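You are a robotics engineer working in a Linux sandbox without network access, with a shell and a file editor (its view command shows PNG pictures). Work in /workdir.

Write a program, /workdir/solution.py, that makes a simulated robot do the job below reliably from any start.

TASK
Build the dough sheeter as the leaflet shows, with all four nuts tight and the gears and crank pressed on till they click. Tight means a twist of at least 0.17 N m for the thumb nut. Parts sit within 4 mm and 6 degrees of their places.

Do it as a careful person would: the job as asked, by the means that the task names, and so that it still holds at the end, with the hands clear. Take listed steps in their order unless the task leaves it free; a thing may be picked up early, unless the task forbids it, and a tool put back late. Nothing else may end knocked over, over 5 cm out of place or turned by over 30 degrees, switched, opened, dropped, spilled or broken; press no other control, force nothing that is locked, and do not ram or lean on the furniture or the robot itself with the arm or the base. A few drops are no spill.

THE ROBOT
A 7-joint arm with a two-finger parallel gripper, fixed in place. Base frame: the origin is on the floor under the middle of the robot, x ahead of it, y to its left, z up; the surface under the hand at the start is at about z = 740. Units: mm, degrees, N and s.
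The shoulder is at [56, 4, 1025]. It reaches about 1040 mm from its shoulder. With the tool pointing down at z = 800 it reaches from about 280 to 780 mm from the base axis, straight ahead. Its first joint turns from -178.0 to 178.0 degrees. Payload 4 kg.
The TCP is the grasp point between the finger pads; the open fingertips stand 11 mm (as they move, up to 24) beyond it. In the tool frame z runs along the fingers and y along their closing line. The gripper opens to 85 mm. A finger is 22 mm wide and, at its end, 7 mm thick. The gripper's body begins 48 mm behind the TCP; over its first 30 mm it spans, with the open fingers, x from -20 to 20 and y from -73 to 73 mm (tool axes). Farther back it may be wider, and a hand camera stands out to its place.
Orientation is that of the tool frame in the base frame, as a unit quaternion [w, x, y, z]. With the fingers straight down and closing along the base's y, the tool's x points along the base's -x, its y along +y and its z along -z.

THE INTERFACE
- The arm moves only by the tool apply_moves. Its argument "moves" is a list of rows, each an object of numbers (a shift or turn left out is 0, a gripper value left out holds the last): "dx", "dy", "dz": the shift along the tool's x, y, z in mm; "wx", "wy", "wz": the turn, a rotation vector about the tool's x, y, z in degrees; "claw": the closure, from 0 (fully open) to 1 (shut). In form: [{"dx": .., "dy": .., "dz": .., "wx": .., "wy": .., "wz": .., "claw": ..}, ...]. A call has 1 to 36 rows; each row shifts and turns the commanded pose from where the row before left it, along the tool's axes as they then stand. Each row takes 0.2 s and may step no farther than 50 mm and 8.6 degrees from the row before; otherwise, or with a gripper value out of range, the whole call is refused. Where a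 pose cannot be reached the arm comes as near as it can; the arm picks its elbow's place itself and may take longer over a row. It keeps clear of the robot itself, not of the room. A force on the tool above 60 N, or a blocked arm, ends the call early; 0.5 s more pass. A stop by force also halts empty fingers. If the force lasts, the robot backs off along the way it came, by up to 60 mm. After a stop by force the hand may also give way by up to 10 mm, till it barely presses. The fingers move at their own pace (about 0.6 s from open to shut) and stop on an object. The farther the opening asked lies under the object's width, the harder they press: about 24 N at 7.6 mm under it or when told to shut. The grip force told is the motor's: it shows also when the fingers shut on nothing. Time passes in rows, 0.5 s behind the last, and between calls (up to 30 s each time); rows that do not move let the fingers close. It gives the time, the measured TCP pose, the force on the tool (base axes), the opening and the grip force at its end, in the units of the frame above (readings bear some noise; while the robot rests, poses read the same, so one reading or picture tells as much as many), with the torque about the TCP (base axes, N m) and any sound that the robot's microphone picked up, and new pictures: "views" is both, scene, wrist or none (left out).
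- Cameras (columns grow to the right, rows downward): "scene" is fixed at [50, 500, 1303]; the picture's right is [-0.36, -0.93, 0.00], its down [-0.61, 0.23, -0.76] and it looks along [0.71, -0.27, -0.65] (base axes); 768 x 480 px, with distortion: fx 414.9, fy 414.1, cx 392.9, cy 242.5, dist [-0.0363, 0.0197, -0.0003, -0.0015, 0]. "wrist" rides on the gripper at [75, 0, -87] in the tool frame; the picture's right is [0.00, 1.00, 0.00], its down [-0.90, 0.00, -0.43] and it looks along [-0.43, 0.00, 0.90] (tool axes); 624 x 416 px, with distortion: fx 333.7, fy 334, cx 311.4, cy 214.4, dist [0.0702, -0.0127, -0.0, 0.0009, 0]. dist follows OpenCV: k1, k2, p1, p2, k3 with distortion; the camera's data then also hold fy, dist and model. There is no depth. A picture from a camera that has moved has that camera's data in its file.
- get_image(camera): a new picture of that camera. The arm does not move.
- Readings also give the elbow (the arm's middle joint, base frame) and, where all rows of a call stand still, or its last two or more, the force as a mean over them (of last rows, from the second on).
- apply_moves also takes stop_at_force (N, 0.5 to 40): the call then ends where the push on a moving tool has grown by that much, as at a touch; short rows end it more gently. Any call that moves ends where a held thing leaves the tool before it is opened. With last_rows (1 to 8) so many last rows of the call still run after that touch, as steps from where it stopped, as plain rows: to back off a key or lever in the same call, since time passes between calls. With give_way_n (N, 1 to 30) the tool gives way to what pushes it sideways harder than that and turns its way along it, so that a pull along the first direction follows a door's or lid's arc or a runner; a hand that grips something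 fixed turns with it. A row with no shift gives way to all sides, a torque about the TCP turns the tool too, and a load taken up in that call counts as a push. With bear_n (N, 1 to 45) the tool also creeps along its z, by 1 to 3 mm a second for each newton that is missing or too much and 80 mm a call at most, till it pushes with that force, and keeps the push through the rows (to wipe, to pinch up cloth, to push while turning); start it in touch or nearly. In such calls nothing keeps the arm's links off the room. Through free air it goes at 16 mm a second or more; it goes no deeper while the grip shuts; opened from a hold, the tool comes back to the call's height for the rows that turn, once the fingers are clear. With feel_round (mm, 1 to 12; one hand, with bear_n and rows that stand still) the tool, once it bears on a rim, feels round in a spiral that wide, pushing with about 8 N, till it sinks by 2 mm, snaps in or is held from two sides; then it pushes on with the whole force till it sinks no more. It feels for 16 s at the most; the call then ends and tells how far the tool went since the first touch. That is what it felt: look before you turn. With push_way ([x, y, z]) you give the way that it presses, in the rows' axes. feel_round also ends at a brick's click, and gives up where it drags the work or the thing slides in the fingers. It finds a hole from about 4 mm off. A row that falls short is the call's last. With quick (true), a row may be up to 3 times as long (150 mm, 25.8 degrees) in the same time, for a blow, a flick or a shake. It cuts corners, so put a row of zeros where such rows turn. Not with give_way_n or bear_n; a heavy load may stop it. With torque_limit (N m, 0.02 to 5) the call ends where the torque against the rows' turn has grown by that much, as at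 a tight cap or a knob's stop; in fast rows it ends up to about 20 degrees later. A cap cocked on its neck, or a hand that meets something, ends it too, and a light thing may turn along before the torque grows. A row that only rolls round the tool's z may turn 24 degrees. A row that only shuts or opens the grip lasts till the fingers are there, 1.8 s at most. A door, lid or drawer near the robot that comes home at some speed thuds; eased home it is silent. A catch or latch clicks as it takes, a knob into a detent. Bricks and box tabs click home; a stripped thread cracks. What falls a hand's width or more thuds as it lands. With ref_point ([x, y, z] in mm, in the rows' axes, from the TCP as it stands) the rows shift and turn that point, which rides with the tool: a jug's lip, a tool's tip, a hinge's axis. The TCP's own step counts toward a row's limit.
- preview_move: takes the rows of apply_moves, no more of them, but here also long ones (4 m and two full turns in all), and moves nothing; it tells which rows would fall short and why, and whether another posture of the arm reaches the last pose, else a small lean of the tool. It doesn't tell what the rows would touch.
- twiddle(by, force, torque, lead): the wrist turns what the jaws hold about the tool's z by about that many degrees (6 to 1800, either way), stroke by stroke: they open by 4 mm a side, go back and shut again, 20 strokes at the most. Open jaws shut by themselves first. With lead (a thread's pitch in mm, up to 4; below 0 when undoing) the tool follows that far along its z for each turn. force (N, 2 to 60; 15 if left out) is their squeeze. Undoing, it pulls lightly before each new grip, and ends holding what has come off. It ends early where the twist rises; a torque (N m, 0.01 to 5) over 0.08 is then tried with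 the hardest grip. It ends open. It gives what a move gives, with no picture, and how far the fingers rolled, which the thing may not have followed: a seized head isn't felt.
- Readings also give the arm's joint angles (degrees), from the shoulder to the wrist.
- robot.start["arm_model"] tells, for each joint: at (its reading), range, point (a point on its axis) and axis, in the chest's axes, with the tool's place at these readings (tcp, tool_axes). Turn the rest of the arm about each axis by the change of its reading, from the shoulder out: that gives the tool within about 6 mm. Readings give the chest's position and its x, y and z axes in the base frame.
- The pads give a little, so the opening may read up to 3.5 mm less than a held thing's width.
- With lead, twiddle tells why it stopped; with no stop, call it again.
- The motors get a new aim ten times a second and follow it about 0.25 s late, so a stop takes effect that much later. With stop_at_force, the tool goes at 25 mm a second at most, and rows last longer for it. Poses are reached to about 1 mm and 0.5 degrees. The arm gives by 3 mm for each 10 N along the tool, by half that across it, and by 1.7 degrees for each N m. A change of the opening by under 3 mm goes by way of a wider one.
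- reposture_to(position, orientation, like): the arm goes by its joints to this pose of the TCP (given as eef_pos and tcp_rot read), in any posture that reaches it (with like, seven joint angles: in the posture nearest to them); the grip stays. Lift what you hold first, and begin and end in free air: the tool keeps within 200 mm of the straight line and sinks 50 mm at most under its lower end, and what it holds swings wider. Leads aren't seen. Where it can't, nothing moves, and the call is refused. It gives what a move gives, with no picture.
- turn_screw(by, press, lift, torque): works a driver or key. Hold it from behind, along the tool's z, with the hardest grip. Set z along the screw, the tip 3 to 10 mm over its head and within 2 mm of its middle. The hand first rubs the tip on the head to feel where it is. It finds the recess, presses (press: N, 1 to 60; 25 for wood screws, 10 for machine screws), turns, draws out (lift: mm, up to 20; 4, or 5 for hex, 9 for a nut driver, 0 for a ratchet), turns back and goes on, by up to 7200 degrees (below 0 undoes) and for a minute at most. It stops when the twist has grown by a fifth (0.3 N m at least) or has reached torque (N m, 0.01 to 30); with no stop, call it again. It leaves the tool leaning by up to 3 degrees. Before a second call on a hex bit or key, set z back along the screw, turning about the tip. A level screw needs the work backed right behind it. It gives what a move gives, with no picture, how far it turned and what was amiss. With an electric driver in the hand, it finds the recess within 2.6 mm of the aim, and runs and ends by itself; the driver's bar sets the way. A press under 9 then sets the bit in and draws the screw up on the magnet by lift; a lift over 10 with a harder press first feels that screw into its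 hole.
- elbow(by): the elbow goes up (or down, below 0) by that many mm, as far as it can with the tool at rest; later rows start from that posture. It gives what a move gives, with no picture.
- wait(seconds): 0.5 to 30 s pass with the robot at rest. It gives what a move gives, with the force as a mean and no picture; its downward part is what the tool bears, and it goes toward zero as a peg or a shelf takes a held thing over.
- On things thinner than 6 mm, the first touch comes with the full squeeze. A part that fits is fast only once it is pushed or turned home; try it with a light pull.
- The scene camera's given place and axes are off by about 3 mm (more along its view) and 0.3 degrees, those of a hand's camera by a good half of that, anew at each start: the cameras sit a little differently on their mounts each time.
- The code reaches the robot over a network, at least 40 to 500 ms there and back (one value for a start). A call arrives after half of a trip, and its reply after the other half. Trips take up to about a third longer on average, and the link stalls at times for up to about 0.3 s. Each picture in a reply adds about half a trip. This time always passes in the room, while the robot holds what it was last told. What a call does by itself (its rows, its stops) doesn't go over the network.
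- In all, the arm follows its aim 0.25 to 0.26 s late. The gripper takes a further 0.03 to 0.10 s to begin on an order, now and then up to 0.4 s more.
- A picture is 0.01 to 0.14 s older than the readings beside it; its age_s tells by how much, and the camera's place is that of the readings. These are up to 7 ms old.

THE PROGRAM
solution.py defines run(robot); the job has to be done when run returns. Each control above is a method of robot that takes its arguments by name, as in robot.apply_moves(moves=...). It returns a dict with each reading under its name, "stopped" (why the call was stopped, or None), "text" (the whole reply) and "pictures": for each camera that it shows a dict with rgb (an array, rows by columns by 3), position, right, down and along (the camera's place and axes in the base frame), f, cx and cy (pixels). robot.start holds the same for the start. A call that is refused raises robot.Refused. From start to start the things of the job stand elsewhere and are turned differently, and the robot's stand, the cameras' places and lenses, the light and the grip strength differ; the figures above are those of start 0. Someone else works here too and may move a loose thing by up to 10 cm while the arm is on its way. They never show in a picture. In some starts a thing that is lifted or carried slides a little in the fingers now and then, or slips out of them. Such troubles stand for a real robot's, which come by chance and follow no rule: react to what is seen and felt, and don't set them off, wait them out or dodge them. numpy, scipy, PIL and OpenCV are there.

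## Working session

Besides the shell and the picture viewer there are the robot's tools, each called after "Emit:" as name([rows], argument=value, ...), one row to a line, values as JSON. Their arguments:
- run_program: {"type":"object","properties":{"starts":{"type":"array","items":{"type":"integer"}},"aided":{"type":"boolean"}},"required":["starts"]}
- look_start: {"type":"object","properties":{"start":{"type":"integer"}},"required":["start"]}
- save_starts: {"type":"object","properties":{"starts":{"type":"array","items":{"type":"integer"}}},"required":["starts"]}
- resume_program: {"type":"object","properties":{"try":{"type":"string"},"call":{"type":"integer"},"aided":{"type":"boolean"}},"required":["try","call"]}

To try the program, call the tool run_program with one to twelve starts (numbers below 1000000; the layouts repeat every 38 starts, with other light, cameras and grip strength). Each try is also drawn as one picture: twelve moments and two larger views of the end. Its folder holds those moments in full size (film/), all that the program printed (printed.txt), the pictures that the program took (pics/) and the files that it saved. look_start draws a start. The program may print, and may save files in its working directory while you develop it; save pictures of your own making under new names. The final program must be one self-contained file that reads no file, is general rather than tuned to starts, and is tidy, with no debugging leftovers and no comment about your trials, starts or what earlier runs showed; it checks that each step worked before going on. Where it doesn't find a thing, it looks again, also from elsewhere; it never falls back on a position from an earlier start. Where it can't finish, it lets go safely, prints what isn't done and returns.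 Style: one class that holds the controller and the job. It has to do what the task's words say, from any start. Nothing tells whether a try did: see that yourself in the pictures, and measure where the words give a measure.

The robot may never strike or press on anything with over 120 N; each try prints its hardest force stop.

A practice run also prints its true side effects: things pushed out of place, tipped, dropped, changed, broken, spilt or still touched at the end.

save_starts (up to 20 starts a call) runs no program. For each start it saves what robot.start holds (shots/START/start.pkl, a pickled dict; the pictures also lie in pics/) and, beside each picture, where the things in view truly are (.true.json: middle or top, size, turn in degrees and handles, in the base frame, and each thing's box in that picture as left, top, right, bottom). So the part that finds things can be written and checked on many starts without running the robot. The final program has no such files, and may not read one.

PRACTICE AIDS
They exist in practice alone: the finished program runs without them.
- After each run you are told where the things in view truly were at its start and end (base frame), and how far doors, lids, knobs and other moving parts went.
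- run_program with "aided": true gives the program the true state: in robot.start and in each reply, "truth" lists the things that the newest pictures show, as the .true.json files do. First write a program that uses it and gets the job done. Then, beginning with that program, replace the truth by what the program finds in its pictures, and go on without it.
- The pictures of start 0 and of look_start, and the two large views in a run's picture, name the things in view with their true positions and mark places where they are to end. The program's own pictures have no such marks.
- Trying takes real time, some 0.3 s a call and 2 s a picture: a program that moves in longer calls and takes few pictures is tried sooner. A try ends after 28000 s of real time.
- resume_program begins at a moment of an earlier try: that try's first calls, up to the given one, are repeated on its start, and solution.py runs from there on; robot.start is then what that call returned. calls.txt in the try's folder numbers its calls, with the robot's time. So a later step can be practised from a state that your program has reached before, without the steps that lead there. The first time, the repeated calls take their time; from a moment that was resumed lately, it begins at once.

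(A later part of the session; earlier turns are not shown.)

View /workdir/tmp/s0.png

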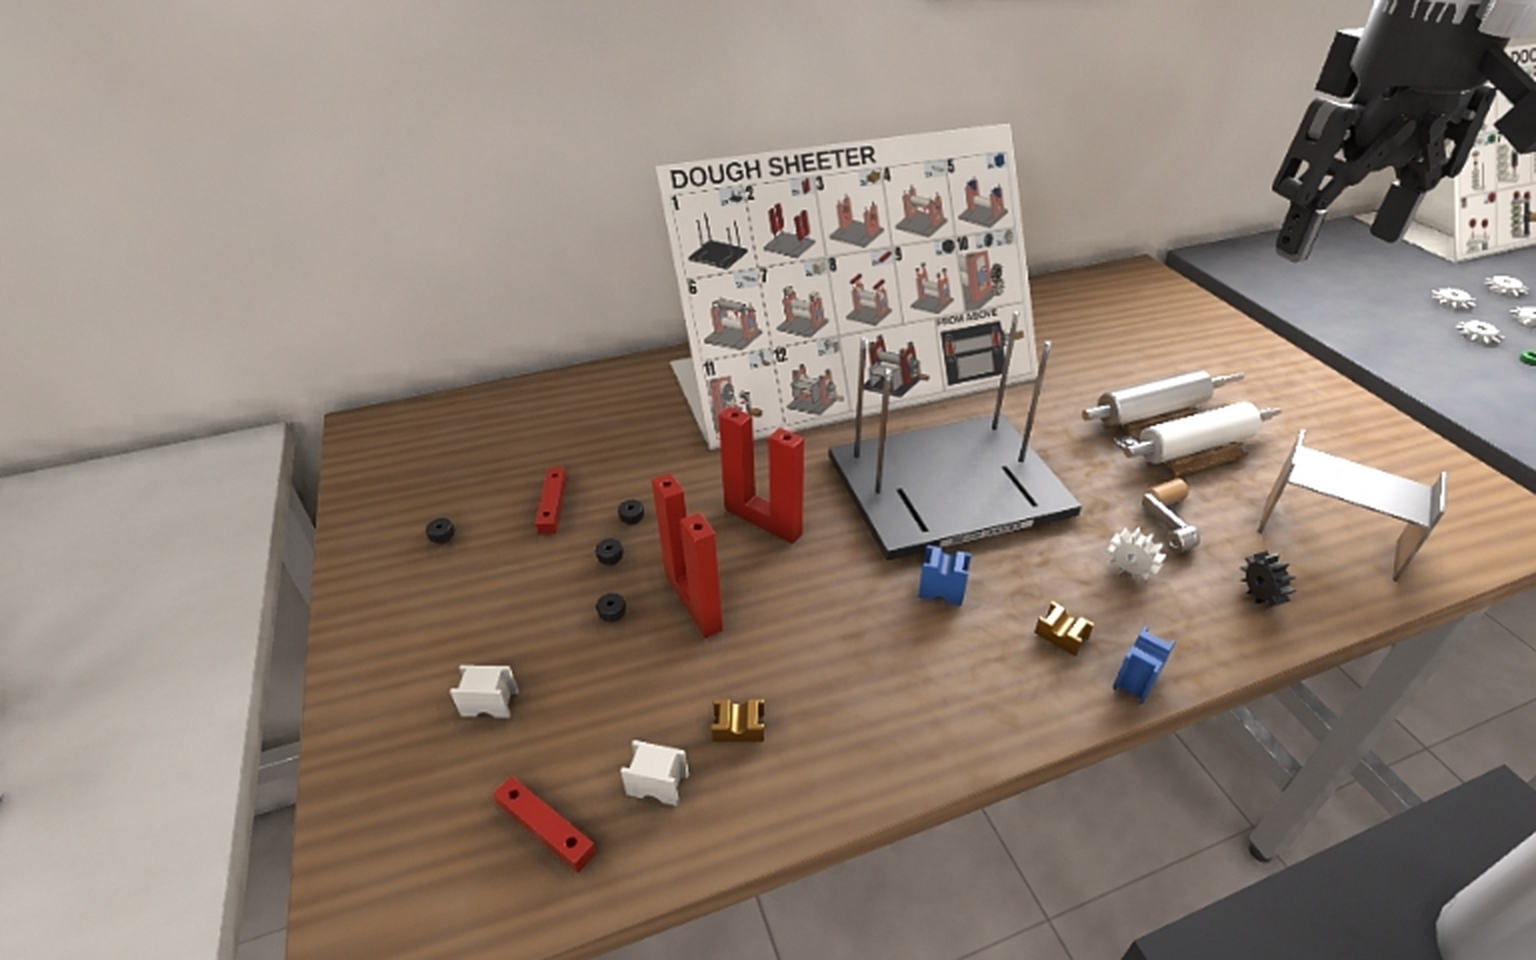

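View /workdir/tmp/sc0.png

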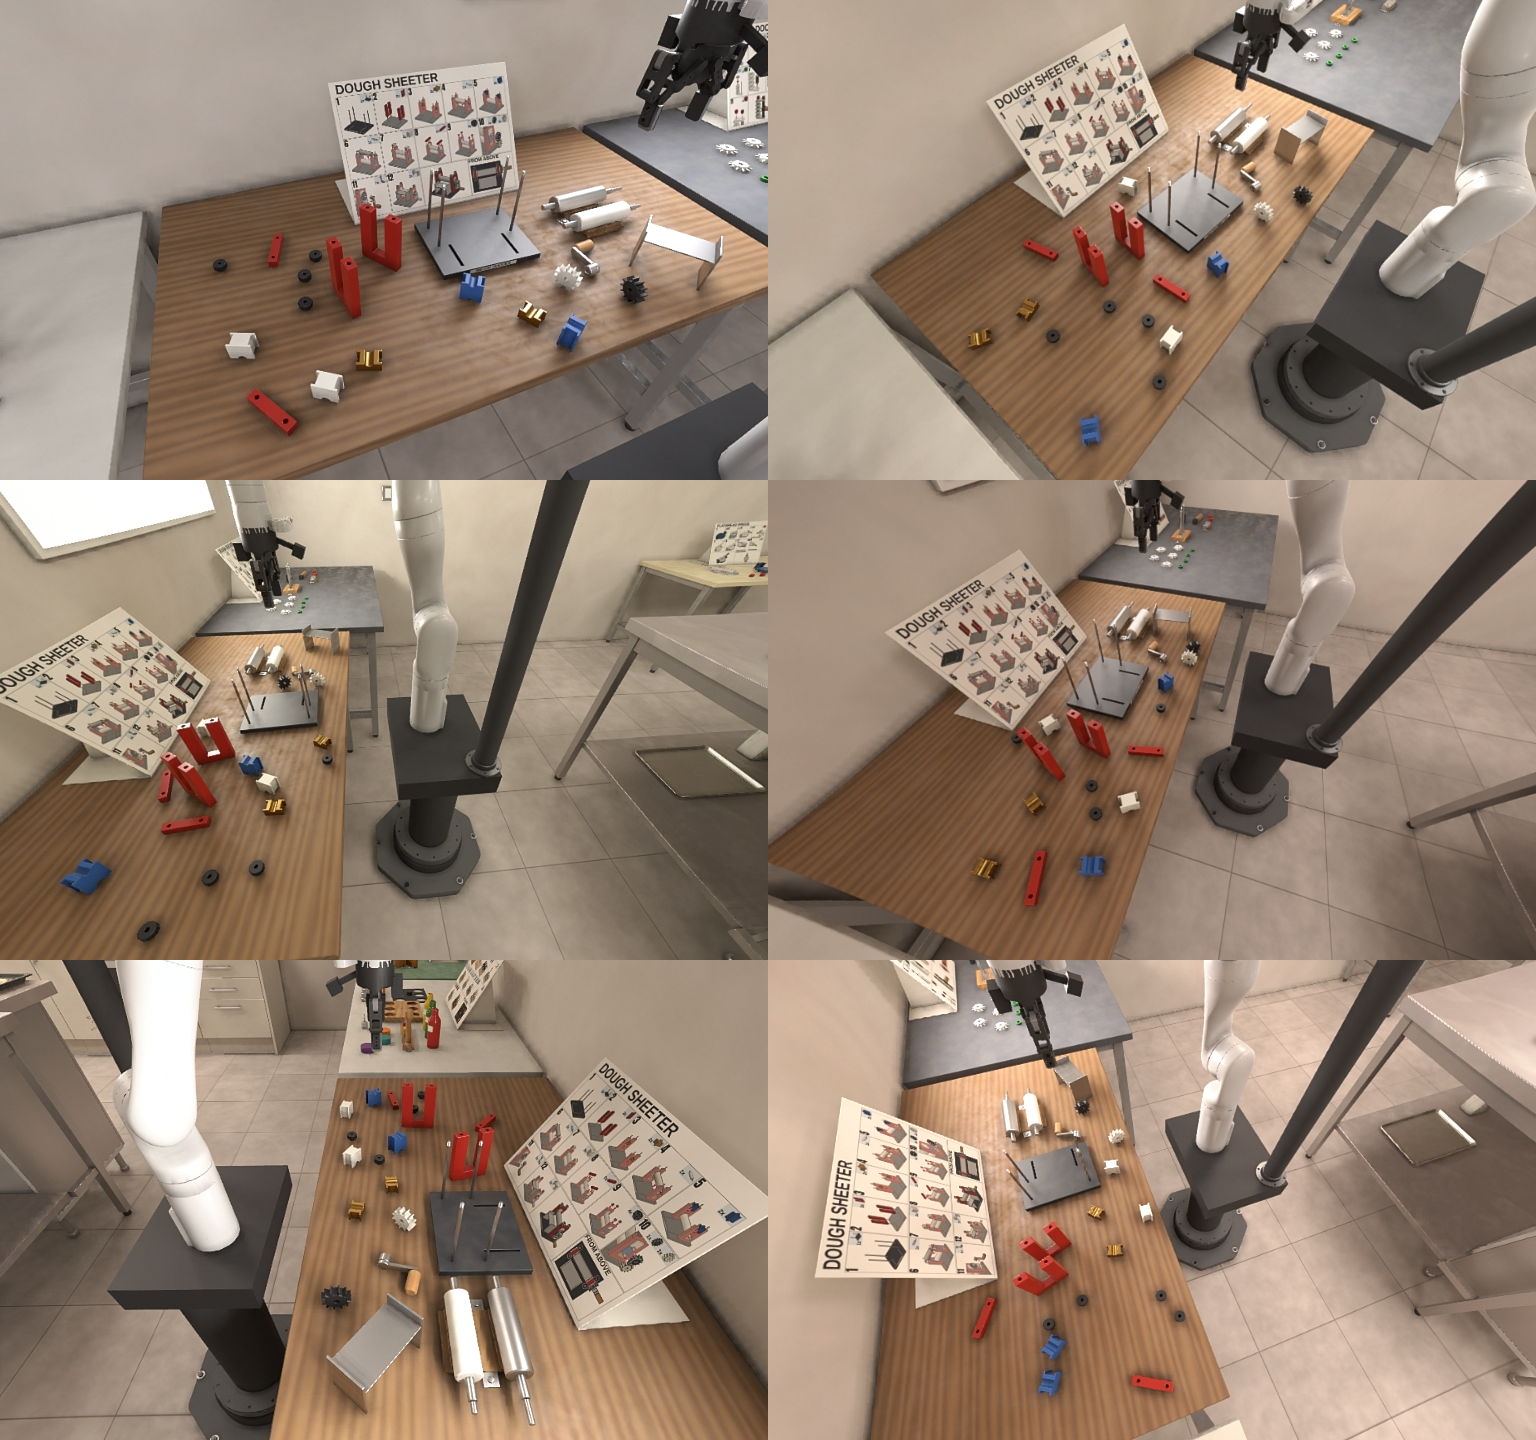

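View /workdir/tmp/sc6.png

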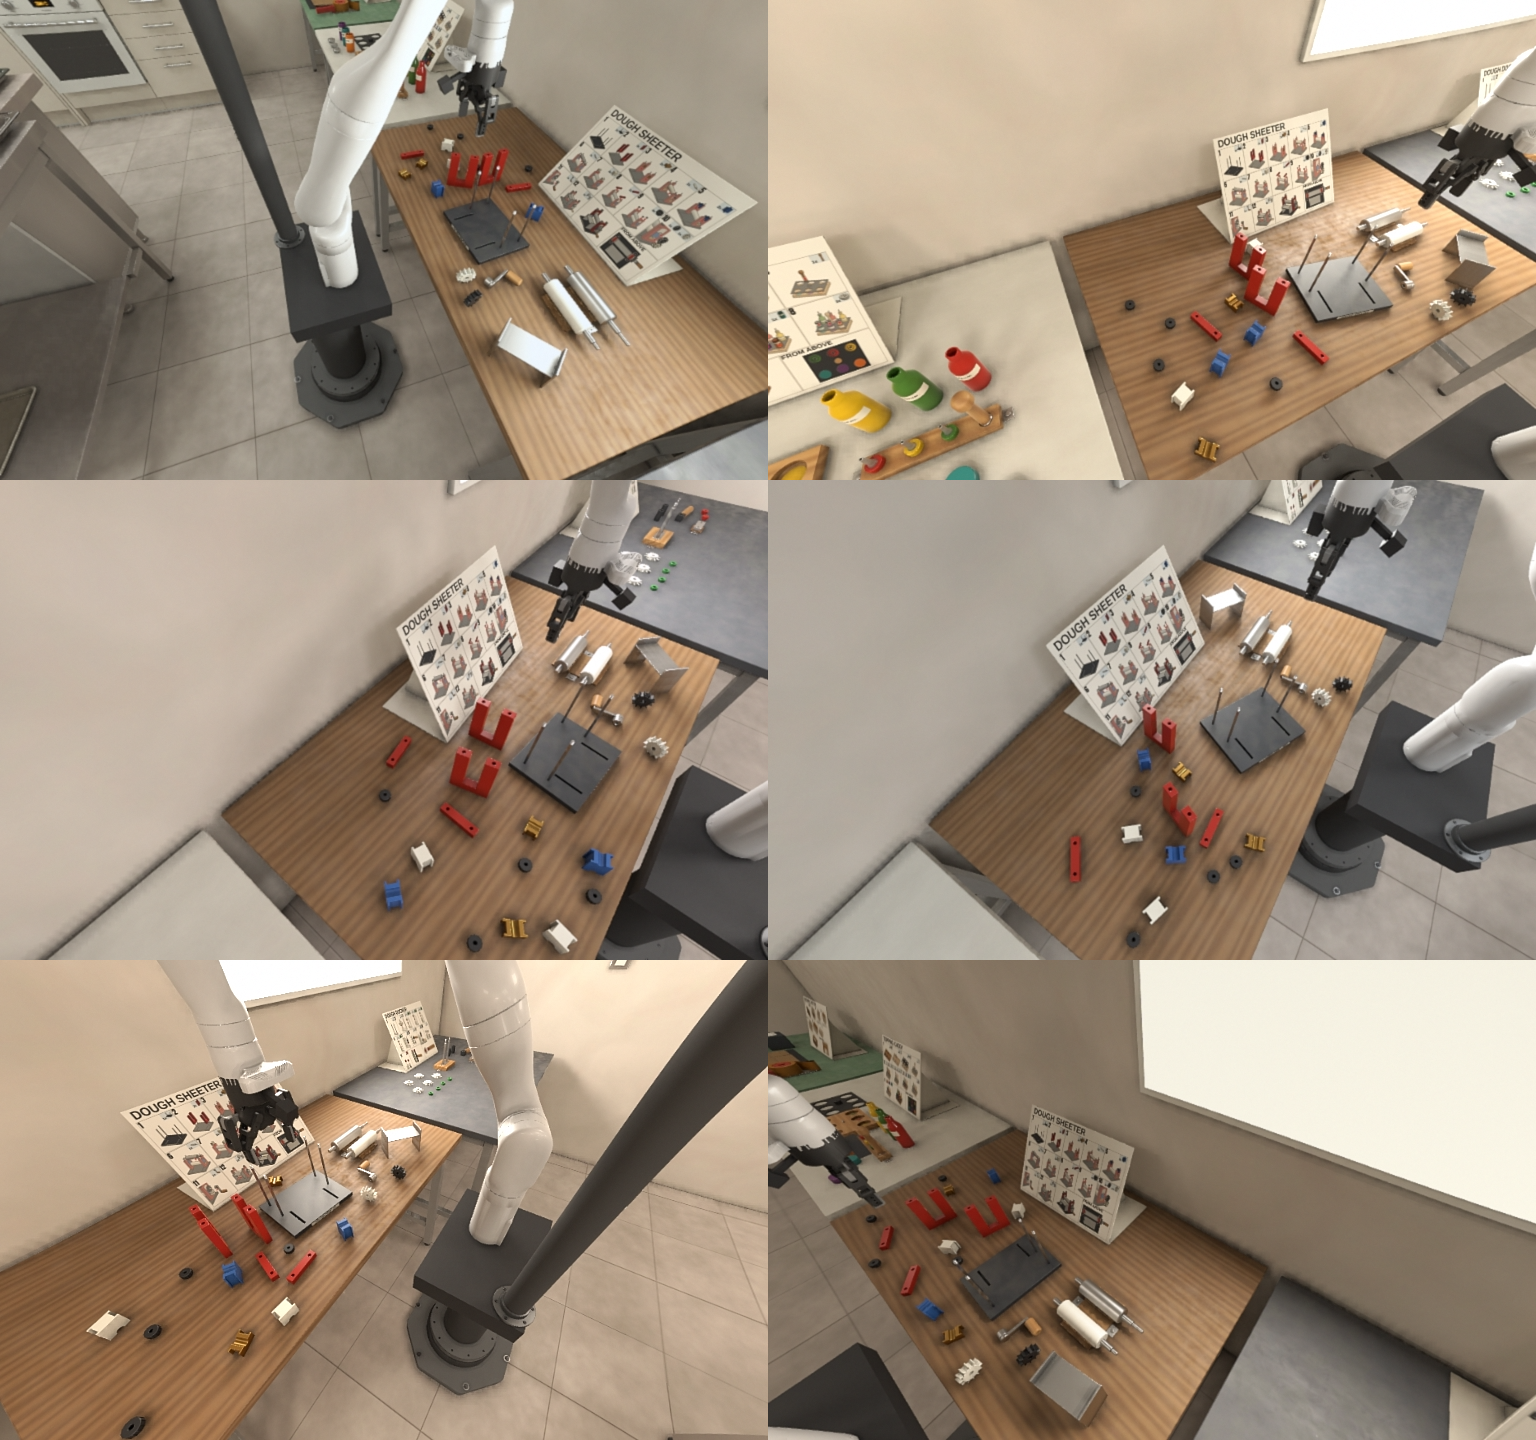

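View /workdir/tmp/sc12.png

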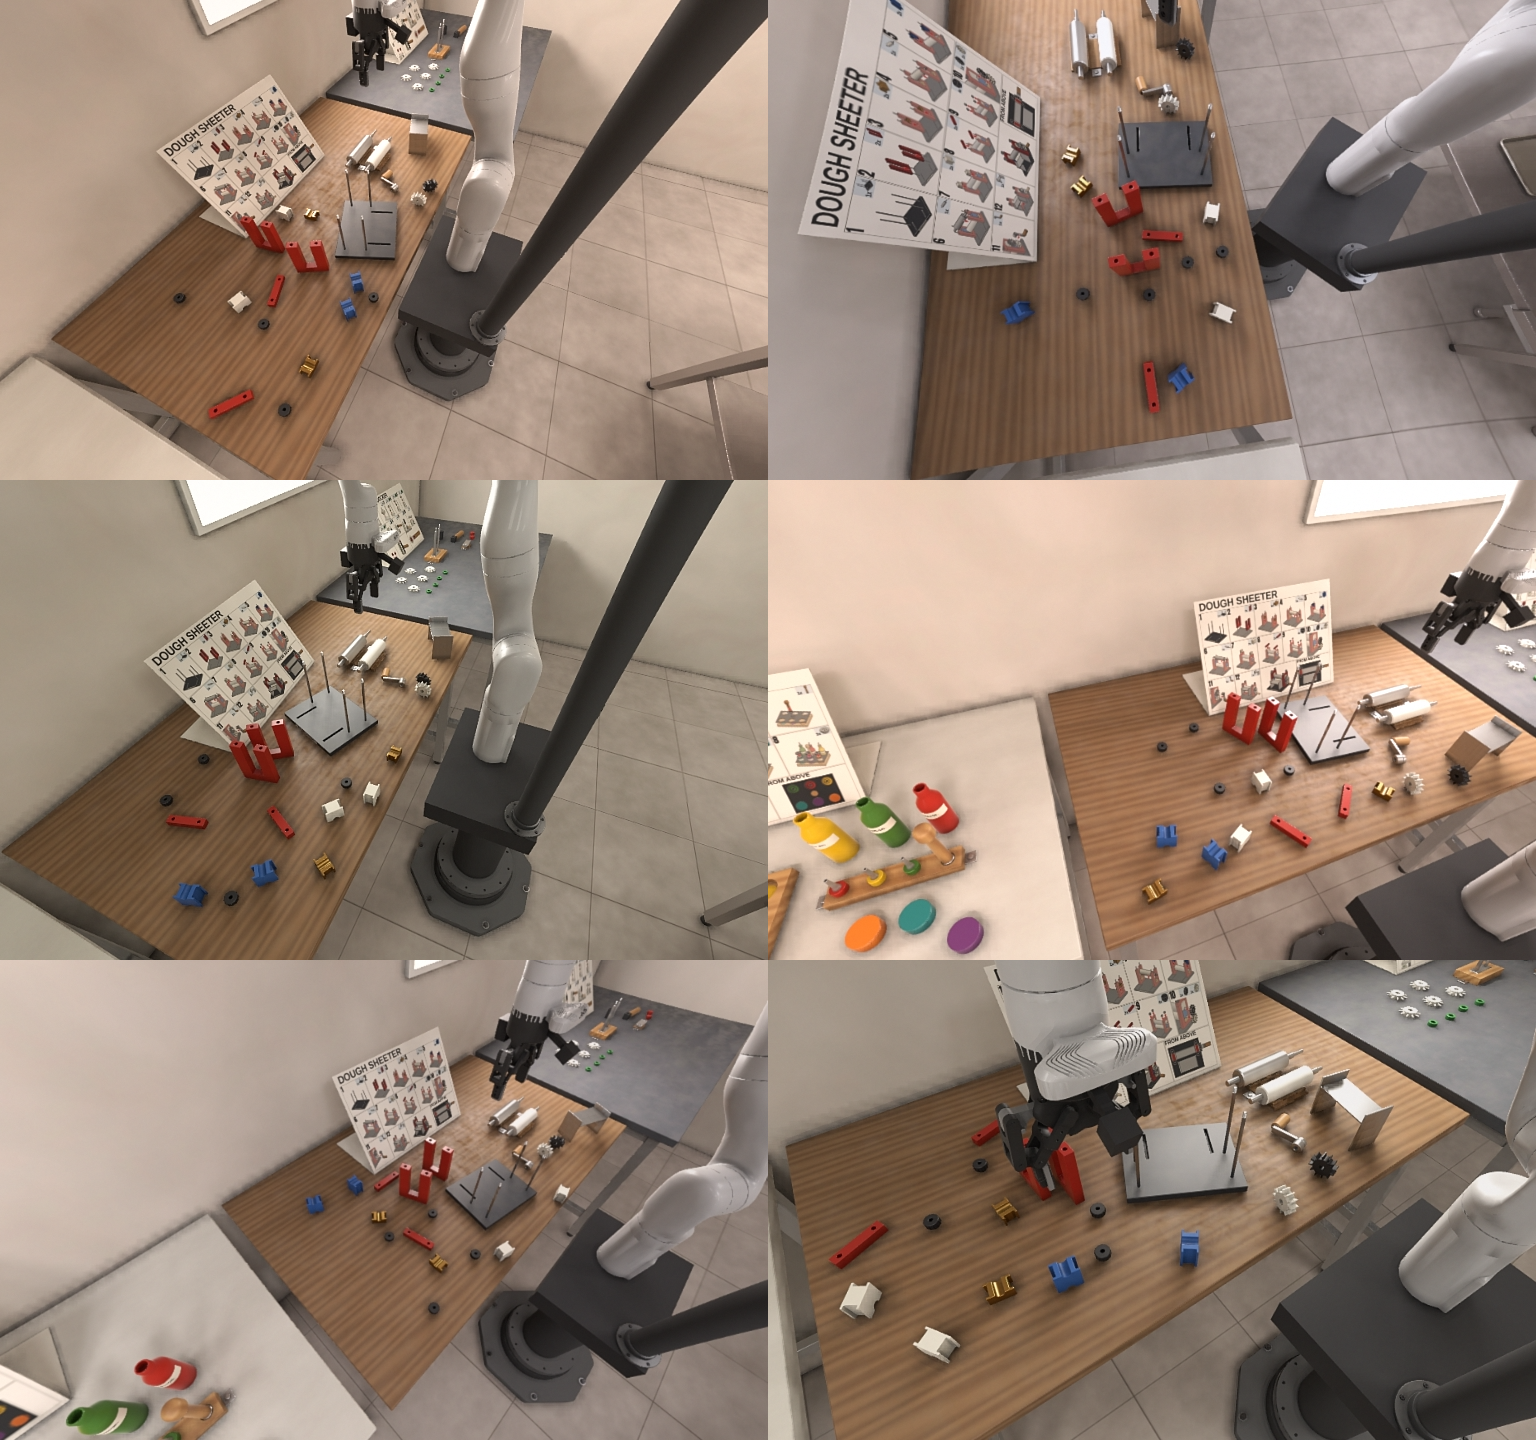

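```bash
cd /workdir; python3 - <<'E'
import json,pickle,collections,numpy as np
S=collections.defaultdict(list)
for s in range(38):
    t=json.load(open(f'/workdir/shots/{s}/pics/000_scene.true.json'))['things']
    for x in t: S[x['name']].append(x)
for n,l in S.items():
    c=np.array([x['centre'] for x in l]); r=np.hypot(c[:,0]-56,c[:,1])
    print(n,len(l),set(tuple(x['size']) for x in l),set(x['tilt'] for x in l),c.min(0),c.max(0),'r',r.min().round(),r.max().round(), set(k for x in l for k in x))
for s in range(38):
    t=json.load(open(f'/workdir/shots/{s}/pics/000_scene.true.json'))['things']
    print(s,[(x['name'][:5],x['centre'][:2],x['yaw']) for x in t if x['name'] in('white roller','steel roller','feed bridge','sheeter base')])
E
```

```text
sheeter base 38 {(210.0, 167.0, 162.0)} {0} [347. -84. 821.] [629. 225. 821.] r 292.0 579.0 {'yaw', 'name', 'box', 'size', 'centre', 'tilt', 'foot_top_z'}
slotted cheek 76 {(18.0, 86.0, 120.0)} {0} [310.  94. 800.] [733. 510. 800.] r 420.0 731.0 {'yaw', 'name', 'box', 'size', 'centre', 'tilt', 'foot_top_z'}
cap bar 76 {(18.0, 86.0, 16.0)} {0} [151. 104. 748.] [758. 699. 748.] r 302.0 907.0 {'yaw', 'name', 'box', 'size', 'centre', 'tilt', 'foot_top_z'}
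low bronze bearing 76 {(26.0, 40.0, 20.0)} {0} [153.  -4. 750.] [698. 676. 750.] r 243.0 901.0 {'yaw', 'name', 'box', 'size', 'centre', 'tilt', 'foot_top_z'}
gap block 76 {(26.0, 40.0, 43.0)} {0} [119.  21. 761.] [759. 753. 761.] r 259.0 880.0 {'yaw', 'name', 'box', 'size', 'centre', 'tilt', 'foot_top_z'}
top bearing 76 {(26.0, 40.0, 34.0)} {0} [122. -86. 757.] [766. 712. 757.] r 222.0 854.0 {'yaw', 'name', 'box', 'size', 'centre', 'tilt', 'foot_top_z'}
white roller 38 {(40.0, 40.0, 212.0)} {90} [ 460. -388.  766.] [812.  51. 766.] r 427.0 756.0 {'yaw', 'name', 'box', 'size', 'centre', 'tilt', 'foot_top_z'}
steel roller 38 {(40.0, 40.0, 228.0)} {90} [ 531. -395.  766.] [867.  97. 766.] r 497.0 811.0 {'yaw', 'name', 'box', 'size', 'centre', 'tilt', 'foot_top_z'}
feed bridge 38 {(124.0, 64.0, 90.0)} {0} [ 286. -489.  785.] [754. -11. 785.] r 327.0 711.0 {'yaw', 'name', 'box', 'size', 'centre', 'tilt', 'foot_top_z'}
thumb nut 76 {(24.0, 24.0, 17.0)} {0} [191. 178. 748.] [708. 702. 748.] r 313.0 814.0 {'yaw', 'name', 'box', 'size', 'centre', 'tilt', 'foot_top_z'}
0 [('sheet', [604.0, 107.0], -94.0), ('white', [560.0, -188.0], -180.0), ('steel', [632.0, -195.0], 180.0), ('feed ', [400.0, -209.0], -144.0)]
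1 [('sheet', [540.0, 132.0], -95.0), ('white', [560.0, -188.0], -180.0), ('steel', [632.0, -195.0], 180.0), ('feed ', [439.0, -239.0], -100.0)]
2 [('sheet', [481.0, -84.0], 4.0), ('white', [560.0, -388.0], -180.0), ('steel', [632.0, -395.0], 180.0), ('feed ', [395.0, -489.0], -22.0)]
3 [('sheet', [538.0, 167.0], -90.0), ('white', [560.0, -138.0], -180.0), ('steel', [632.0, -145.0], 180.0), ('feed ', [442.0, -148.0], -173.0)]
4 [('sheet', [573.0, -5.0], 90.0), ('white', [510.0, -238.0], -180.0), ('steel', [581.0, -245.0], 180.0), ('feed ', [383.0, -265.0], 49.0)]
5 [('sheet', [529.0, -30.0], 2.0), ('white', [560.0, -288.0], -180.0), ('steel', [631.0, -295.0], 180.0), ('feed ', [410.0, -362.0], -72.0)]
6 [('sheet', [498.0, 18.0], -86.0), ('white', [560.0, -288.0], -180.0), ('steel', [632.0, -295.0], 180.0), ('feed ', [391.0, -352.0], -53.0)]
7 [('sheet', [501.0, 22.0], -102.0), ('white', [560.0, -288.0], -180.0), ('steel', [632.0, -295.0], 180.0), ('feed ', [413.0, -339.0], 129.0)]
8 [('sheet', [397.0, 49.0], -95.0), ('white', [460.0, -288.0], -180.0), ('steel', [532.0, -295.0], 180.0), ('feed ', [337.0, -353.0], -42.0)]
9 [('sheet', [450.0, 168.0], -115.0), ('white', [510.0, -138.0], -180.0), ('steel', [582.0, -145.0], 180.0), ('feed ', [715.0, -165.0], 62.0)]
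10 [('sheet', [542.0, 174.0], -97.0), ('white', [560.0, -138.0], -180.0), ('steel', [632.0, -145.0], 180.0), ('feed ', [442.0, -197.0], 52.0)]
11 [('sheet', [491.0, 85.0], 177.0), ('white', [510.0, -188.0], -180.0), ('steel', [582.0, -195.0], 180.0), ('feed ', [403.0, -270.0], 97.0)]
12 [('sheet', [347.0, 21.0], -68.0), ('white', [460.0, -288.0], -180.0), ('steel', [531.0, -295.0], 180.0), ('feed ', [365.0, -430.0], -71.0)]
13 [('sheet', [429.0, 216.0], 39.0), ('white', [741.0, 51.0], -135.0), ('steel', [796.0, 97.0], -135.0), ('feed ', [676.0, -93.0], -33.0)]
14 [('sheet', [496.0, 70.0], 158.0), ('white', [510.0, -238.0], -180.0), ('steel', [582.0, -245.0], 180.0), ('feed ', [329.0, -386.0], -64.0)]
15 [('sheet', [552.0, 22.0], -5.0), ('white', [510.0, -238.0], -180.0), ('steel', [582.0, -245.0], 180.0), ('feed ', [344.0, -299.0], 96.0)]
16 [('sheet', [414.0, 47.0], 80.0), ('white', [510.0, -288.0], -180.0), ('steel', [582.0, -295.0], 180.0), ('feed ', [353.0, -402.0], -113.0)]
17 [('sheet', [468.0, 174.0], 63.0), ('white', [510.0, -138.0], -180.0), ('steel', [582.0, -145.0], 180.0), ('feed ', [368.0, -155.0], 170.0)]
18 [('sheet', [507.0, 129.0], 136.0), ('white', [510.0, -188.0], -180.0), ('steel', [582.0, -195.0], 180.0), ('feed ', [373.0, -201.0], -144.0)]
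19 [('sheet', [547.0, 169.0], 176.0), ('white', [510.0, -138.0], -180.0), ('steel', [582.0, -145.0], 180.0), ('feed ', [351.0, -155.0], -15.0)]
20 [('sheet', [378.0, 40.0], 174.0), ('white', [460.0, -288.0], -180.0), ('steel', [532.0, -295.0], 180.0), ('feed ', [339.0, -386.0], 133.0)]
21 [('sheet', [401.0, 132.0], -93.0), ('white', [460.0, -138.0], -180.0), ('steel', [531.0, -145.0], 180.0), ('feed ', [330.0, -202.0], -169.0)]
22 [('sheet', [525.0, 101.0], 158.0), ('white', [510.0, -188.0], -180.0), ('steel', [582.0, -195.0], 180.0), ('feed ', [379.0, -235.0], 47.0)]
23 [('sheet', [448.0, 118.0], -6.0), ('white', [460.0, -138.0], -180.0), ('steel', [532.0, -145.0], 180.0), ('feed ', [286.0, -232.0], -26.0)]
24 [('sheet', [456.0, 143.0], 17.0), ('white', [560.0, -188.0], -180.0), ('steel', [631.0, -195.0], 180.0), ('feed ', [441.0, -279.0], 64.0)]
25 [('sheet', [423.0, 129.0], -92.0), ('white', [560.0, -188.0], -180.0), ('steel', [632.0, -195.0], 180.0), ('feed ', [393.0, -290.0], -94.0)]
26 [('sheet', [590.0, 60.0], -10.0), ('white', [610.0, -238.0], -180.0), ('steel', [682.0, -245.0], 180.0), ('feed ', [450.0, -369.0], 95.0)]
27 [('sheet', [543.0, 180.0], 70.0), ('white', [510.0, -138.0], -180.0), ('steel', [582.0, -145.0], 180.0), ('feed ', [350.0, -232.0], 144.0)]
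28 [('sheet', [459.0, 138.0], 137.0), ('white', [510.0, -188.0], -180.0), ('steel', [582.0, -195.0], 180.0), ('feed ', [406.0, -252.0], 71.0)]
29 [('sheet', [613.0, 15.0], 0.0), ('white', [560.0, -238.0], -180.0), ('steel', [632.0, -245.0], 180.0), ('feed ', [395.0, -250.0], 32.0)]
30 [('sheet', [529.0, 157.0], -91.0), ('white', [560.0, -188.0], -180.0), ('steel', [632.0, -195.0], 180.0), ('feed ', [633.0, -11.0], 10.0)]
31 [('sheet', [494.0, 225.0], -132.0), ('white', [741.0, 51.0], -135.0), ('steel', [796.0, 97.0], -135.0), ('feed ', [666.0, -69.0], 147.0)]
32 [('sheet', [458.0, 55.0], 92.0), ('white', [510.0, -238.0], -180.0), ('steel', [582.0, -245.0], 180.0), ('feed ', [392.0, -344.0], 131.0)]
33 [('sheet', [629.0, 86.0], 88.0), ('white', [610.0, -188.0], -180.0), ('steel', [682.0, -195.0], 180.0), ('feed ', [495.0, -273.0], 138.0)]
34 [('sheet', [416.0, 117.0], -100.0), ('white', [510.0, -188.0], -180.0), ('steel', [582.0, -195.0], 180.0), ('feed ', [359.0, -205.0], 151.0)]
35 [('sheet', [537.0, 132.0], -41.0), ('white', [812.0, -20.0], -135.0), ('steel', [867.0, 26.0], -135.0), ('feed ', [754.0, -137.0], -99.0)]
36 [('sheet', [503.0, 104.0], -149.0), ('white', [510.0, -188.0], -180.0), ('steel', [582.0, -195.0], 180.0), ('feed ', [377.0, -207.0], -112.0)]
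37 [('sheet', [562.0, 100.0], -25.0), ('white', [560.0, -238.0], -180.0), ('steel', [632.0, -245.0], 180.0), ('feed ', [414.0, -314.0], -23.0)]
```

```bash
cd /workdir; cat > geo.py <<'E'
import numpy as np, cv2, json, pickle
def ray(cam,uv):
    K=np.array([[cam['f'],0,cam['cx']],[0,cam['fy'],cam['cy']],[0,0,1.]])
    p=cv2.undistortPoints(np.array(uv,float).reshape(-1,1,2),K,np.array(cam['dist'],float)).reshape(-1,2)
    return p[:,:1]*np.array(cam['right'])+p[:,1:]*np.array(cam['down'])+np.array(cam['along'])
def onz(cam,uv,z):
    d=ray(cam,uv);o=np.array(cam['position']);return o+d*((z-o[2])/d[:,2:])
def proj(cam,P):
    R=np.array([cam['right'],cam['down'],cam['along']]);q=(np.array(P,float).reshape(-1,3)-cam['position'])@R.T
    x,y=q[:,0]/q[:,2],q[:,1]/q[:,2];k1,k2,p1,p2,k3=cam['dist'];r=x*x+y*y;s=1+k1*r+k2*r*r+k3*r**3
    return np.c_[cam['f']*(x*s+2*p1*x*y+p2*(r+2*x*x))+cam['cx'],cam['fy']*(y*s+p1*(r+2*y*y)+2*p2*x*y)+cam['cy']]
def tri(cams,uvs):
    A=np.zeros((3,3));b=np.zeros(3)
    for c,uv in zip(cams,uvs):
        d=ray(c,uv)[0];d/=np.linalg.norm(d);M=np.eye(3)-np.outer(d,d);A+=M;b+=M@np.array(c['position'])
    return np.linalg.solve(A,b)
E
python3 - <<'E'
from geo import *
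c=json.load(open('shots/0/pics/000_scene.json'));w=json.load(open('shots/0/pics/000_wrist.json'))
B=onz(c,[(355,222),(519,188),(335,180)],740);print(B)
print(onz(w,[(290,327)],740))
for z in (950,980,1000,1020): print(z,onz(c,[(329,83),(505,62)],z))
print(onz(c,[(162,207),(575,128),(143,480),(768,295)],740))
print(onz(c,[(568,277),(633,290),(592,270),(583,246)],760))
E
```

```text
[[ 762.98453533  318.70457931  740.        ]
 [ 751.33191495 -102.67921863  740.        ]
 [ 949.29782831  315.330686    740.        ]]
[[ 750.1879101  -102.66621773  740.        ]]
950 [[1047.70167259  285.08525757  950.        ]
 [1039.90797558 -205.06053891  950.        ]]
980 [[ 962.91116217  303.34996656  980.        ]
 [ 955.77981902 -145.1403798   980.        ]]
1000 [[ 906.38415522  315.52643922 1000.        ]
 [ 899.69438131 -105.19360705 1000.        ]]
1020 [[ 849.85714828  327.70291188 1020.        ]
 [ 843.6089436   -65.24683431 1020.        ]]
[[ 979.92994586  725.18521473  740.        ]
 [ 982.63391537 -467.42398329  740.        ]
 [ 346.7159737   723.70170787  740.        ]
 [ 279.2432794  -331.57905364  740.        ]]
[[437.86728174   5.49924644 760.        ]
 [368.38332186 -83.36141312 760.        ]
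 [436.63110694 -49.5098419  760.        ]
 [498.86847128 -80.76149795 760.        ]]
```

```bash
cd /workdir; python3 - <<'E'
from geo import *
c=json.load(open('shots/8/pics/000_scene.json'))
B=onz(c,[(448,261),(523,171)],740);print(B)
print(onz(c,[(396,150),(496,65)],1000))
for x in json.load(open('shots/8/pics/000_scene.true.json'))['things']: print(x['name'],x['centre'],x['yaw'])
print(onz(c,[(656,268),(643,220),(615,238),(598,222)],760))
E
```

```text
[[ 626.12893968  173.44798147  740.        ]
 [ 639.46029652 -230.25914801  740.        ]]
[[ 773.28041066  190.05106562 1000.        ]
 [ 795.31146106 -236.73218618 1000.        ]]
sheeter base [397.0, 49.0, 821.0] -95.0
slotted cheek [567.0, 114.0, 800.0] -83.0
cap bar [700.0, 275.0, 748.0] 9.0
low bronze bearing [319.0, 433.0, 750.0] 126.0
gap block [510.0, 524.0, 761.0] -131.0
top bearing [255.0, 397.0, 757.0] 79.0
slotted cheek [529.0, 247.0, 800.0] -76.0
cap bar [503.0, 327.0, 748.0] -94.0
low bronze bearing [378.0, 247.0, 750.0] -175.0
gap block [254.0, 237.0, 761.0] 110.0
top bearing [514.0, 436.0, 757.0] -113.0
white roller [460.0, -288.0, 766.0] -180.0
steel roller [532.0, -295.0, 766.0] 180.0
feed bridge [337.0, -353.0, 785.0] -42.0
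thumb nut [652.0, 382.0, 748.0] 105.0
thumb nut [359.0, 494.0, 748.0] 5.0
[[ 239.15472813 -102.20077177  760.        ]
 [ 309.19525552 -235.14241443  760.        ]
 [ 344.23327342 -129.92877025  760.        ]
 [ 396.05826978 -154.13475262  760.        ]]
```

Emit:
look_start(start=8)

```text
time: 0.0
eef_pos: [540.8, -54.3, 986.3]
tcp_rot: [0.0, -0.001, 1.0, 0.0]
force: [-0.1, -1.0, 0.0]
moment: [0.0, 0.05, 0.04]
gripper_width: 85.2
finger_force: 0.0
joint angles: [19.6, 30.0, 42.2, 84.3, -20.5, 73.6, -155.4]
elbow: [263.6, 65.5, 1385.9]
chest position: [-0.1, -0.1, 1024.7]
chest axes: [[1.0, 0.0004, 0.0], [-0.0004, 1.0, 0.0], [0.0, 0.0, 1.0]]
pictures: runs/003_start8/pics/000_scene.png, runs/003_start8/pics/000_wrist.png
```

```bash
cd /workdir; cat > lib0.py <<'E'
import numpy as np, cv2, pickle, time
from scipy.spatial.transform import Rotation as Rot
CAM_P=np.array([75.,0,-87]); CAM_R=np.array([[0,1.,0],[-0.9029,0,-0.4298],[-0.4298,0,0.9029]])
def quatR(q): return Rot.from_quat([q[1],q[2],q[3],q[0]]).as_matrix()
def down(yaw):
    c,s=np.cos(np.radians(yaw)),np.sin(np.radians(yaw))
    return np.array([[-c,-s,0],[-s,c,0],[0,0,-1.]])
class Arm:
    def __init__(s,robot):
        s.r=robot; s.o=robot.start; s.sync(); s.n=0
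    def sync(s):
        s.p=np.array(s.o['eef_pos'],float); s.R=quatR(s.o['tcp_rot'])
    def rows(s,p,R,step=45,ang=8,claw=None):
        p=np.array(p,float); rv=Rot.from_matrix(s.R.T@R).as_rotvec(degrees=True)
        n=int(max(1,np.ceil(np.linalg.norm(p-s.p)/step),np.ceil(np.linalg.norm(rv)/ang)))
        d=(p-s.p)/n; out=[]; Rc=s.R.copy(); dR=Rot.from_rotvec(rv/n,degrees=True).as_matrix()
        for i in range(n):
            t=Rc.T@d; w=rv/n
            row=dict(dx=t[0],dy=t[1],dz=t[2],wx=w[0],wy=w[1],wz=w[2])
            if claw is not None: row['claw']=claw
            out.append({k:float(v) for k,v in row.items()}); Rc=Rc@dR
        s.p=p; s.R=R.copy()
        return out
    def go(s,p,R=None,step=45,ang=8,claw=None,still=0,**kw):
        R=s.R if R is None else R
        rows=s.rows(p,R,step,ang,claw)+[{'dx':0.}]*still
        while rows:
            k=dict(kw)
            if len(rows)>36: k.pop('views',None)
            s.o=s.r.apply_moves(moves=rows[:36],**k); rows=rows[36:]
            if s.o['stopped']: print('STOP',s.o['stopped']); break
        e=np.array(s.o['eef_pos'])-s.p; er=Rot.from_matrix(quatR(s.o['tcp_rot'])@s.R.T).as_rotvec(degrees=True)
        print('go',s.p.round(1),'err',e.round(2),er.round(2),'F',s.o['force'],'w',s.o['gripper_width'],'t',s.o['time'],'q',s.o['joint angles'])
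        return s.o
    def campose(s,target,along,dist,dn=(0,0,1)):
        a=np.array(along,float);a/=np.linalg.norm(a); d=np.array(dn,float); d-=a*(a@d); d/=np.linalg.norm(d); r=np.cross(d,a)
        R=np.array([r,d,a]).T@CAM_R; R=Rot.from_matrix(R).as_matrix()
        return np.array(target)-a*dist-R@CAM_P,R
E
cat lib0.py > solution.py; cat >> solution.py <<'E'
def run(robot):
    a=Arm(robot)
    for s,pitch,dist in ((218,35,150),(133,35,150),(48,55,160)):
        ys=[143,60,-22,-105,-188]
        if s==133: ys=ys[::-1]
        for y in ys:
            t=np.array([633+s*.5,y,740+s*.866])
            p,R=a.campose(t,(np.cos(np.radians(pitch)),0,-np.sin(np.radians(pitch))),dist)
            o=a.go(p,R,views='wrist',still=1)
    print(o['text'])
    print({k:type(v) for k,v in o.items()})
    print([x for x in dir(robot) if not x.startswith('_')])
E
```

```text
(no output)
```

Emit:
run_program(starts=[8], aided=true)

```text
start 8: the program ran to its end; ended at 21 s after 15 calls; force stops 0; side effects: none; picture: runs/004_start8/film.png
truly, at the start (base frame, mm): sheeter base middle [397.0, 49.0, 821.0], turned -95.0 degrees; slotted cheek middle [567.0, 114.0, 800.0], turned -83.0 degrees; cap bar middle [700.0, 275.0, 748.0], turned 9.0 degrees; low bronze bearing middle [319.0, 433.0, 750.0], turned 126.0 degrees; gap block middle [510.0, 524.0, 761.0], turned -131.0 degrees; top bearing middle [255.0, 397.0, 757.0], turned 79.0 degrees; slotted cheek middle [529.0, 247.0, 800.0], turned -76.0 degrees; cap bar middle [503.0, 327.0, 748.0], turned -94.0 degrees; low bronze bearing middle [378.0, 247.0, 750.0], turned -175.0 degrees; gap block middle [254.0, 237.0, 761.0], turned 110.0 degrees; top bearing middle [514.0, 436.0, 757.0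], turned -113.0 degrees; white roller middle [460.0, -288.0, 766.0], turned -180.0 degrees; steel roller middle [532.0, -295.0, 766.0], turned 180.0 degrees; feed bridge middle [337.0, -353.0, 785.0], turned -42.0 degrees; thumb nut middle [652.0, 382.0, 748.0], turned 105.0 degrees; thumb nut middle [359.0, 494.0, 748.0], turned 5.0 degrees
truly, at the end (base frame, mm): sheeter base middle [397.0, 49.0, 821.0], turned -95.0 degrees; slotted cheek middle [567.0, 114.0, 800.0], turned -83.0 degrees; cap bar middle [700.0, 275.0, 748.0], turned 9.0 degrees; low bronze bearing middle [319.0, 433.0, 750.0], turned 126.0 degrees; gap block middle [510.0, 524.0, 761.0], turned -131.0 degrees; top bearing middle [255.0, 397.0, 757.0], turned 79.0 degrees; slotted cheek middle [529.0, 247.0, 800.0], turned -76.0 degrees; cap bar middle [503.0, 327.0, 748.0], turned -94.0 degrees; low bronze bearing middle [378.0, 247.0, 750.0], turned -175.0 degrees; gap block middle [254.0, 237.0, 761.0], turned 110.0 degrees; top bearing middle [514.0, 436.0, 757.0], turned -113.0 degrees; white roller middle [460.0, -288.0, 766.0], turned -180.0 degrees; steel roller middle [532.0, -295.0, 766.0], turned 180.0 degrees; feed bridge middle [337.0, -353.0, 785.0], turned -42.0 degrees; thumb nut middle [652.0, 382.0, 748.0], turned 105.0 degrees; thumb nut middle [359.0, 494.0, 748.0], turned 5.0 degrees
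0.08] F [0.3, 0.0, 1.2] w 85.2 t 7.6 q [-1.0, 39.9, 35.7, 75.3, -46.4, 50.1, -131.1]
go [ 684.8 -188.   902.5] err [-0.07  0.4   0.79] [ 0.14 -0.11 -0.08] F [-1.1, -0.2, 1.1] w 85.2 t 8.8 q [-4.1, 39.4, 29.2, 90.1, -53.9, 37.2, -117.6]
go [ 684.8 -105.   902.5] err [-0.77  0.4  -0.91] [ 0.06 -0.11 -0.22] F [0.1, -0.1, -0.2] w 85.2 t 10.1 q [6.9, 37.0, 30.7, 95.6, -52.8, 31.6, -124.9]
go [684.8 -22.  902.5] err [0.93 1.3  0.29] [ 0.14 -0.11 -0.08] F [-0.9, -0.1, 0.4] w 85.2 t 11.5 q [19.4, 36.6, 34.3, 97.6, -50.3, 28.6, -135.6]
go [684.8  60.  902.5] err [ 1.83  0.7  -0.61] [ 0.03 -0.   -0.11] F [0.1, 0.5, -0.8] w 85.2 t 12.8 q [32.0, 38.4, 39.5, 96.8, -47.6, 28.3, -147.5]
go [684.8 143.  902.5] err [ 1.03 -0.3  -1.41] [ 0.06 -0.11 -0.22] F [-0.4, -0.1, -0.3] w 85.2 t 14.0 q [43.9, 41.8, 45.1, 93.6, -45.1, 30.3, -159.8]
go [653.6 143.  839.3] err [ 2.48  0.2  -0.37] [ 0.13 -0.09 -0.22] F [0.0, 0.4, 0.6] w 85.2 t 15.5 q [37.7, 51.6, 44.8, 79.1, -40.3, 55.3, -166.6]
go [653.6  60.  839.3] err [ 0.28 -1.7   0.23] [ 0.24 -0.09 -0.1 ] F [0.7, 0.0, 0.5] w 85.2 t 16.7 q [29.5, 49.3, 43.4, 83.4, -40.8, 53.1, -156.5]
go [653.6 -22.  839.3] err [ 0.98 -0.5   1.53] [ 0.25 -0.09 -0.21] F [0.0, 0.3, -0.3] w 85.2 t 18.0 q [20.5, 48.6, 42.3, 83.7, -41.1, 53.2, -147.8]
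go [ 653.6 -105.   839.3] err [ 0.58 -1.7   0.63] [ 0.25 -0.09 -0.21] F [0.8, -0.7, 0.4] w 85.2 t 19.2 q [10.7, 49.4, 41.0, 81.5, -41.6, 54.6, -139.7]
go [ 653.6 -188.   839.3] err [ 0.58 -1.3  -1.77] [ 0.25 -0.09 -0.21] F [-0.1, 0.0, 0.3] w 85.2 t 21.2 q [0.8, 51.7, 39.9, 76.1, -41.9, 57.5, -133.5]
time: 21.2
eef_pos: [654.2, -189.3, 837.5]
tcp_rot: [0.084, 0.002, 0.997, 0.002]
force: [-0.1, 0.0, 0.3]
moment: [0.01, 0.03, -0.01]
gripper_width: 85.2
finger_force: 0.0
joint angles: [0.8, 51.7, 39.9, 76.1, -41.9, 57.5, -133.5]
elbow: [392.7, -3.0, 1283.3]
joints allow a turn about the tool's z of: [50.0, -360.0]
chest position: [-0.1, -0.1, 1024.7]
chest axes: [[1.0, 0.0, 0.0], [0.0, 1.0, 0.0], [0.0, 0.0, 1.0]]
{'stopped': <class 'NoneType'>, 'text': <class 'str'>, 'time': <class 'float'>, 'eef_pos': <class 'list'>, 'tcp_rot': <class 'list'>, 'force': <class 'list'>, 'moment': <class 'list'>, 'gripper_width': <class 'float'>, 'finger_force': <class 'float'>, 'joint angles': <class 'list'>, 'elbow': <class 'list'>, "joints allow a turn about the tool's z of": <class 'list'>, 'chest position': <class 'list'>, 'chest axes': <class 'list'>, 'truth': <class 'list'>, 'pictures': <class 'dict'>}
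['Refused', 'start']
```

```bash
cd /workdir; ls runs/004_start8 runs/004_start8/pics; cat runs/004_start8/calls.txt | cut -c1-200; python3 - <<'E'
from geo import *
from PIL import Image
import glob
fs=sorted(glob.glob('runs/004_start8/pics/*wrist.png'))
fs=[f for f in fs if '000_' not in f]
ims=[]
k=0
out={}
for s in (218,133,48):
    ys=[143,60,-22,-105,-188]
    if s==133: ys=ys[::-1]
    for y in ys:
        f=fs[k];k+=1
        c=json.load(open(f[:-3]+'json'));im=np.array(Image.open(f).convert('RGB'))
        u,v=np.meshgrid(np.linspace(55,-55,700),np.linspace(55,-55,700))
        P=np.c_[633+(s+v.ravel())*.5,y+u.ravel(),740+(s+v.ravel())*.866]
        uv=proj(c,P).astype(np.float32).reshape(700,700,2)
        out[(s,y)]=cv2.remap(im,uv[...,0],uv[...,1],cv2.INTER_CUBIC)
L=[out[(s,y)] for s in (218,133,48) for y in [143,60,-22,-105,-188]]
for i in range(0,15,4):
    l=L[i:i+4]+[np.zeros_like(L[0])]*3
    Image.fromarray(np.vstack([np.hstack(l[:2]),np.hstack(l[2:4])])).save(f'tmp/leaf{i}.png')
E
```

```text
runs/004_start8:
calls.txt
film
film.png
pics
printed.txt
solution.py

runs/004_start8/pics:
000_scene.json
000_scene.png
000_wrist.json
000_wrist.png
001_wrist.json
001_wrist.png
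002_wrist.json
002_wrist.png
003_wrist.json
003_wrist.png
004_wrist.json
004_wrist.png
006_wrist.json
006_wrist.png
007_wrist.json
007_wrist.png
008_wrist.json
008_wrist.png
009_wrist.json
009_wrist.png
011_wrist.json
011_wrist.png
012_wrist.json
012_wrist.png
013_wrist.json
013_wrist.png
014_wrist.json
014_wrist.png
016_wrist.json
016_wrist.png
017_wrist.json
017_wrist.png
018_wrist.json
018_wrist.png
1 2.2 s apply_moves
2 3.6 s apply_moves
3 4.9 s apply_moves
4 6.3 s apply_moves
5 7.6 s apply_moves
6 8.8 s apply_moves
7 10.1 s apply_moves
8 11.5 s apply_moves
9 12.8 s apply_moves
10 14.0 s apply_moves
11 15.5 s apply_moves
12 16.7 s apply_moves
13 18.0 s apply_moves
14 19.2 s apply_moves
15 21.2 s apply_moves
```

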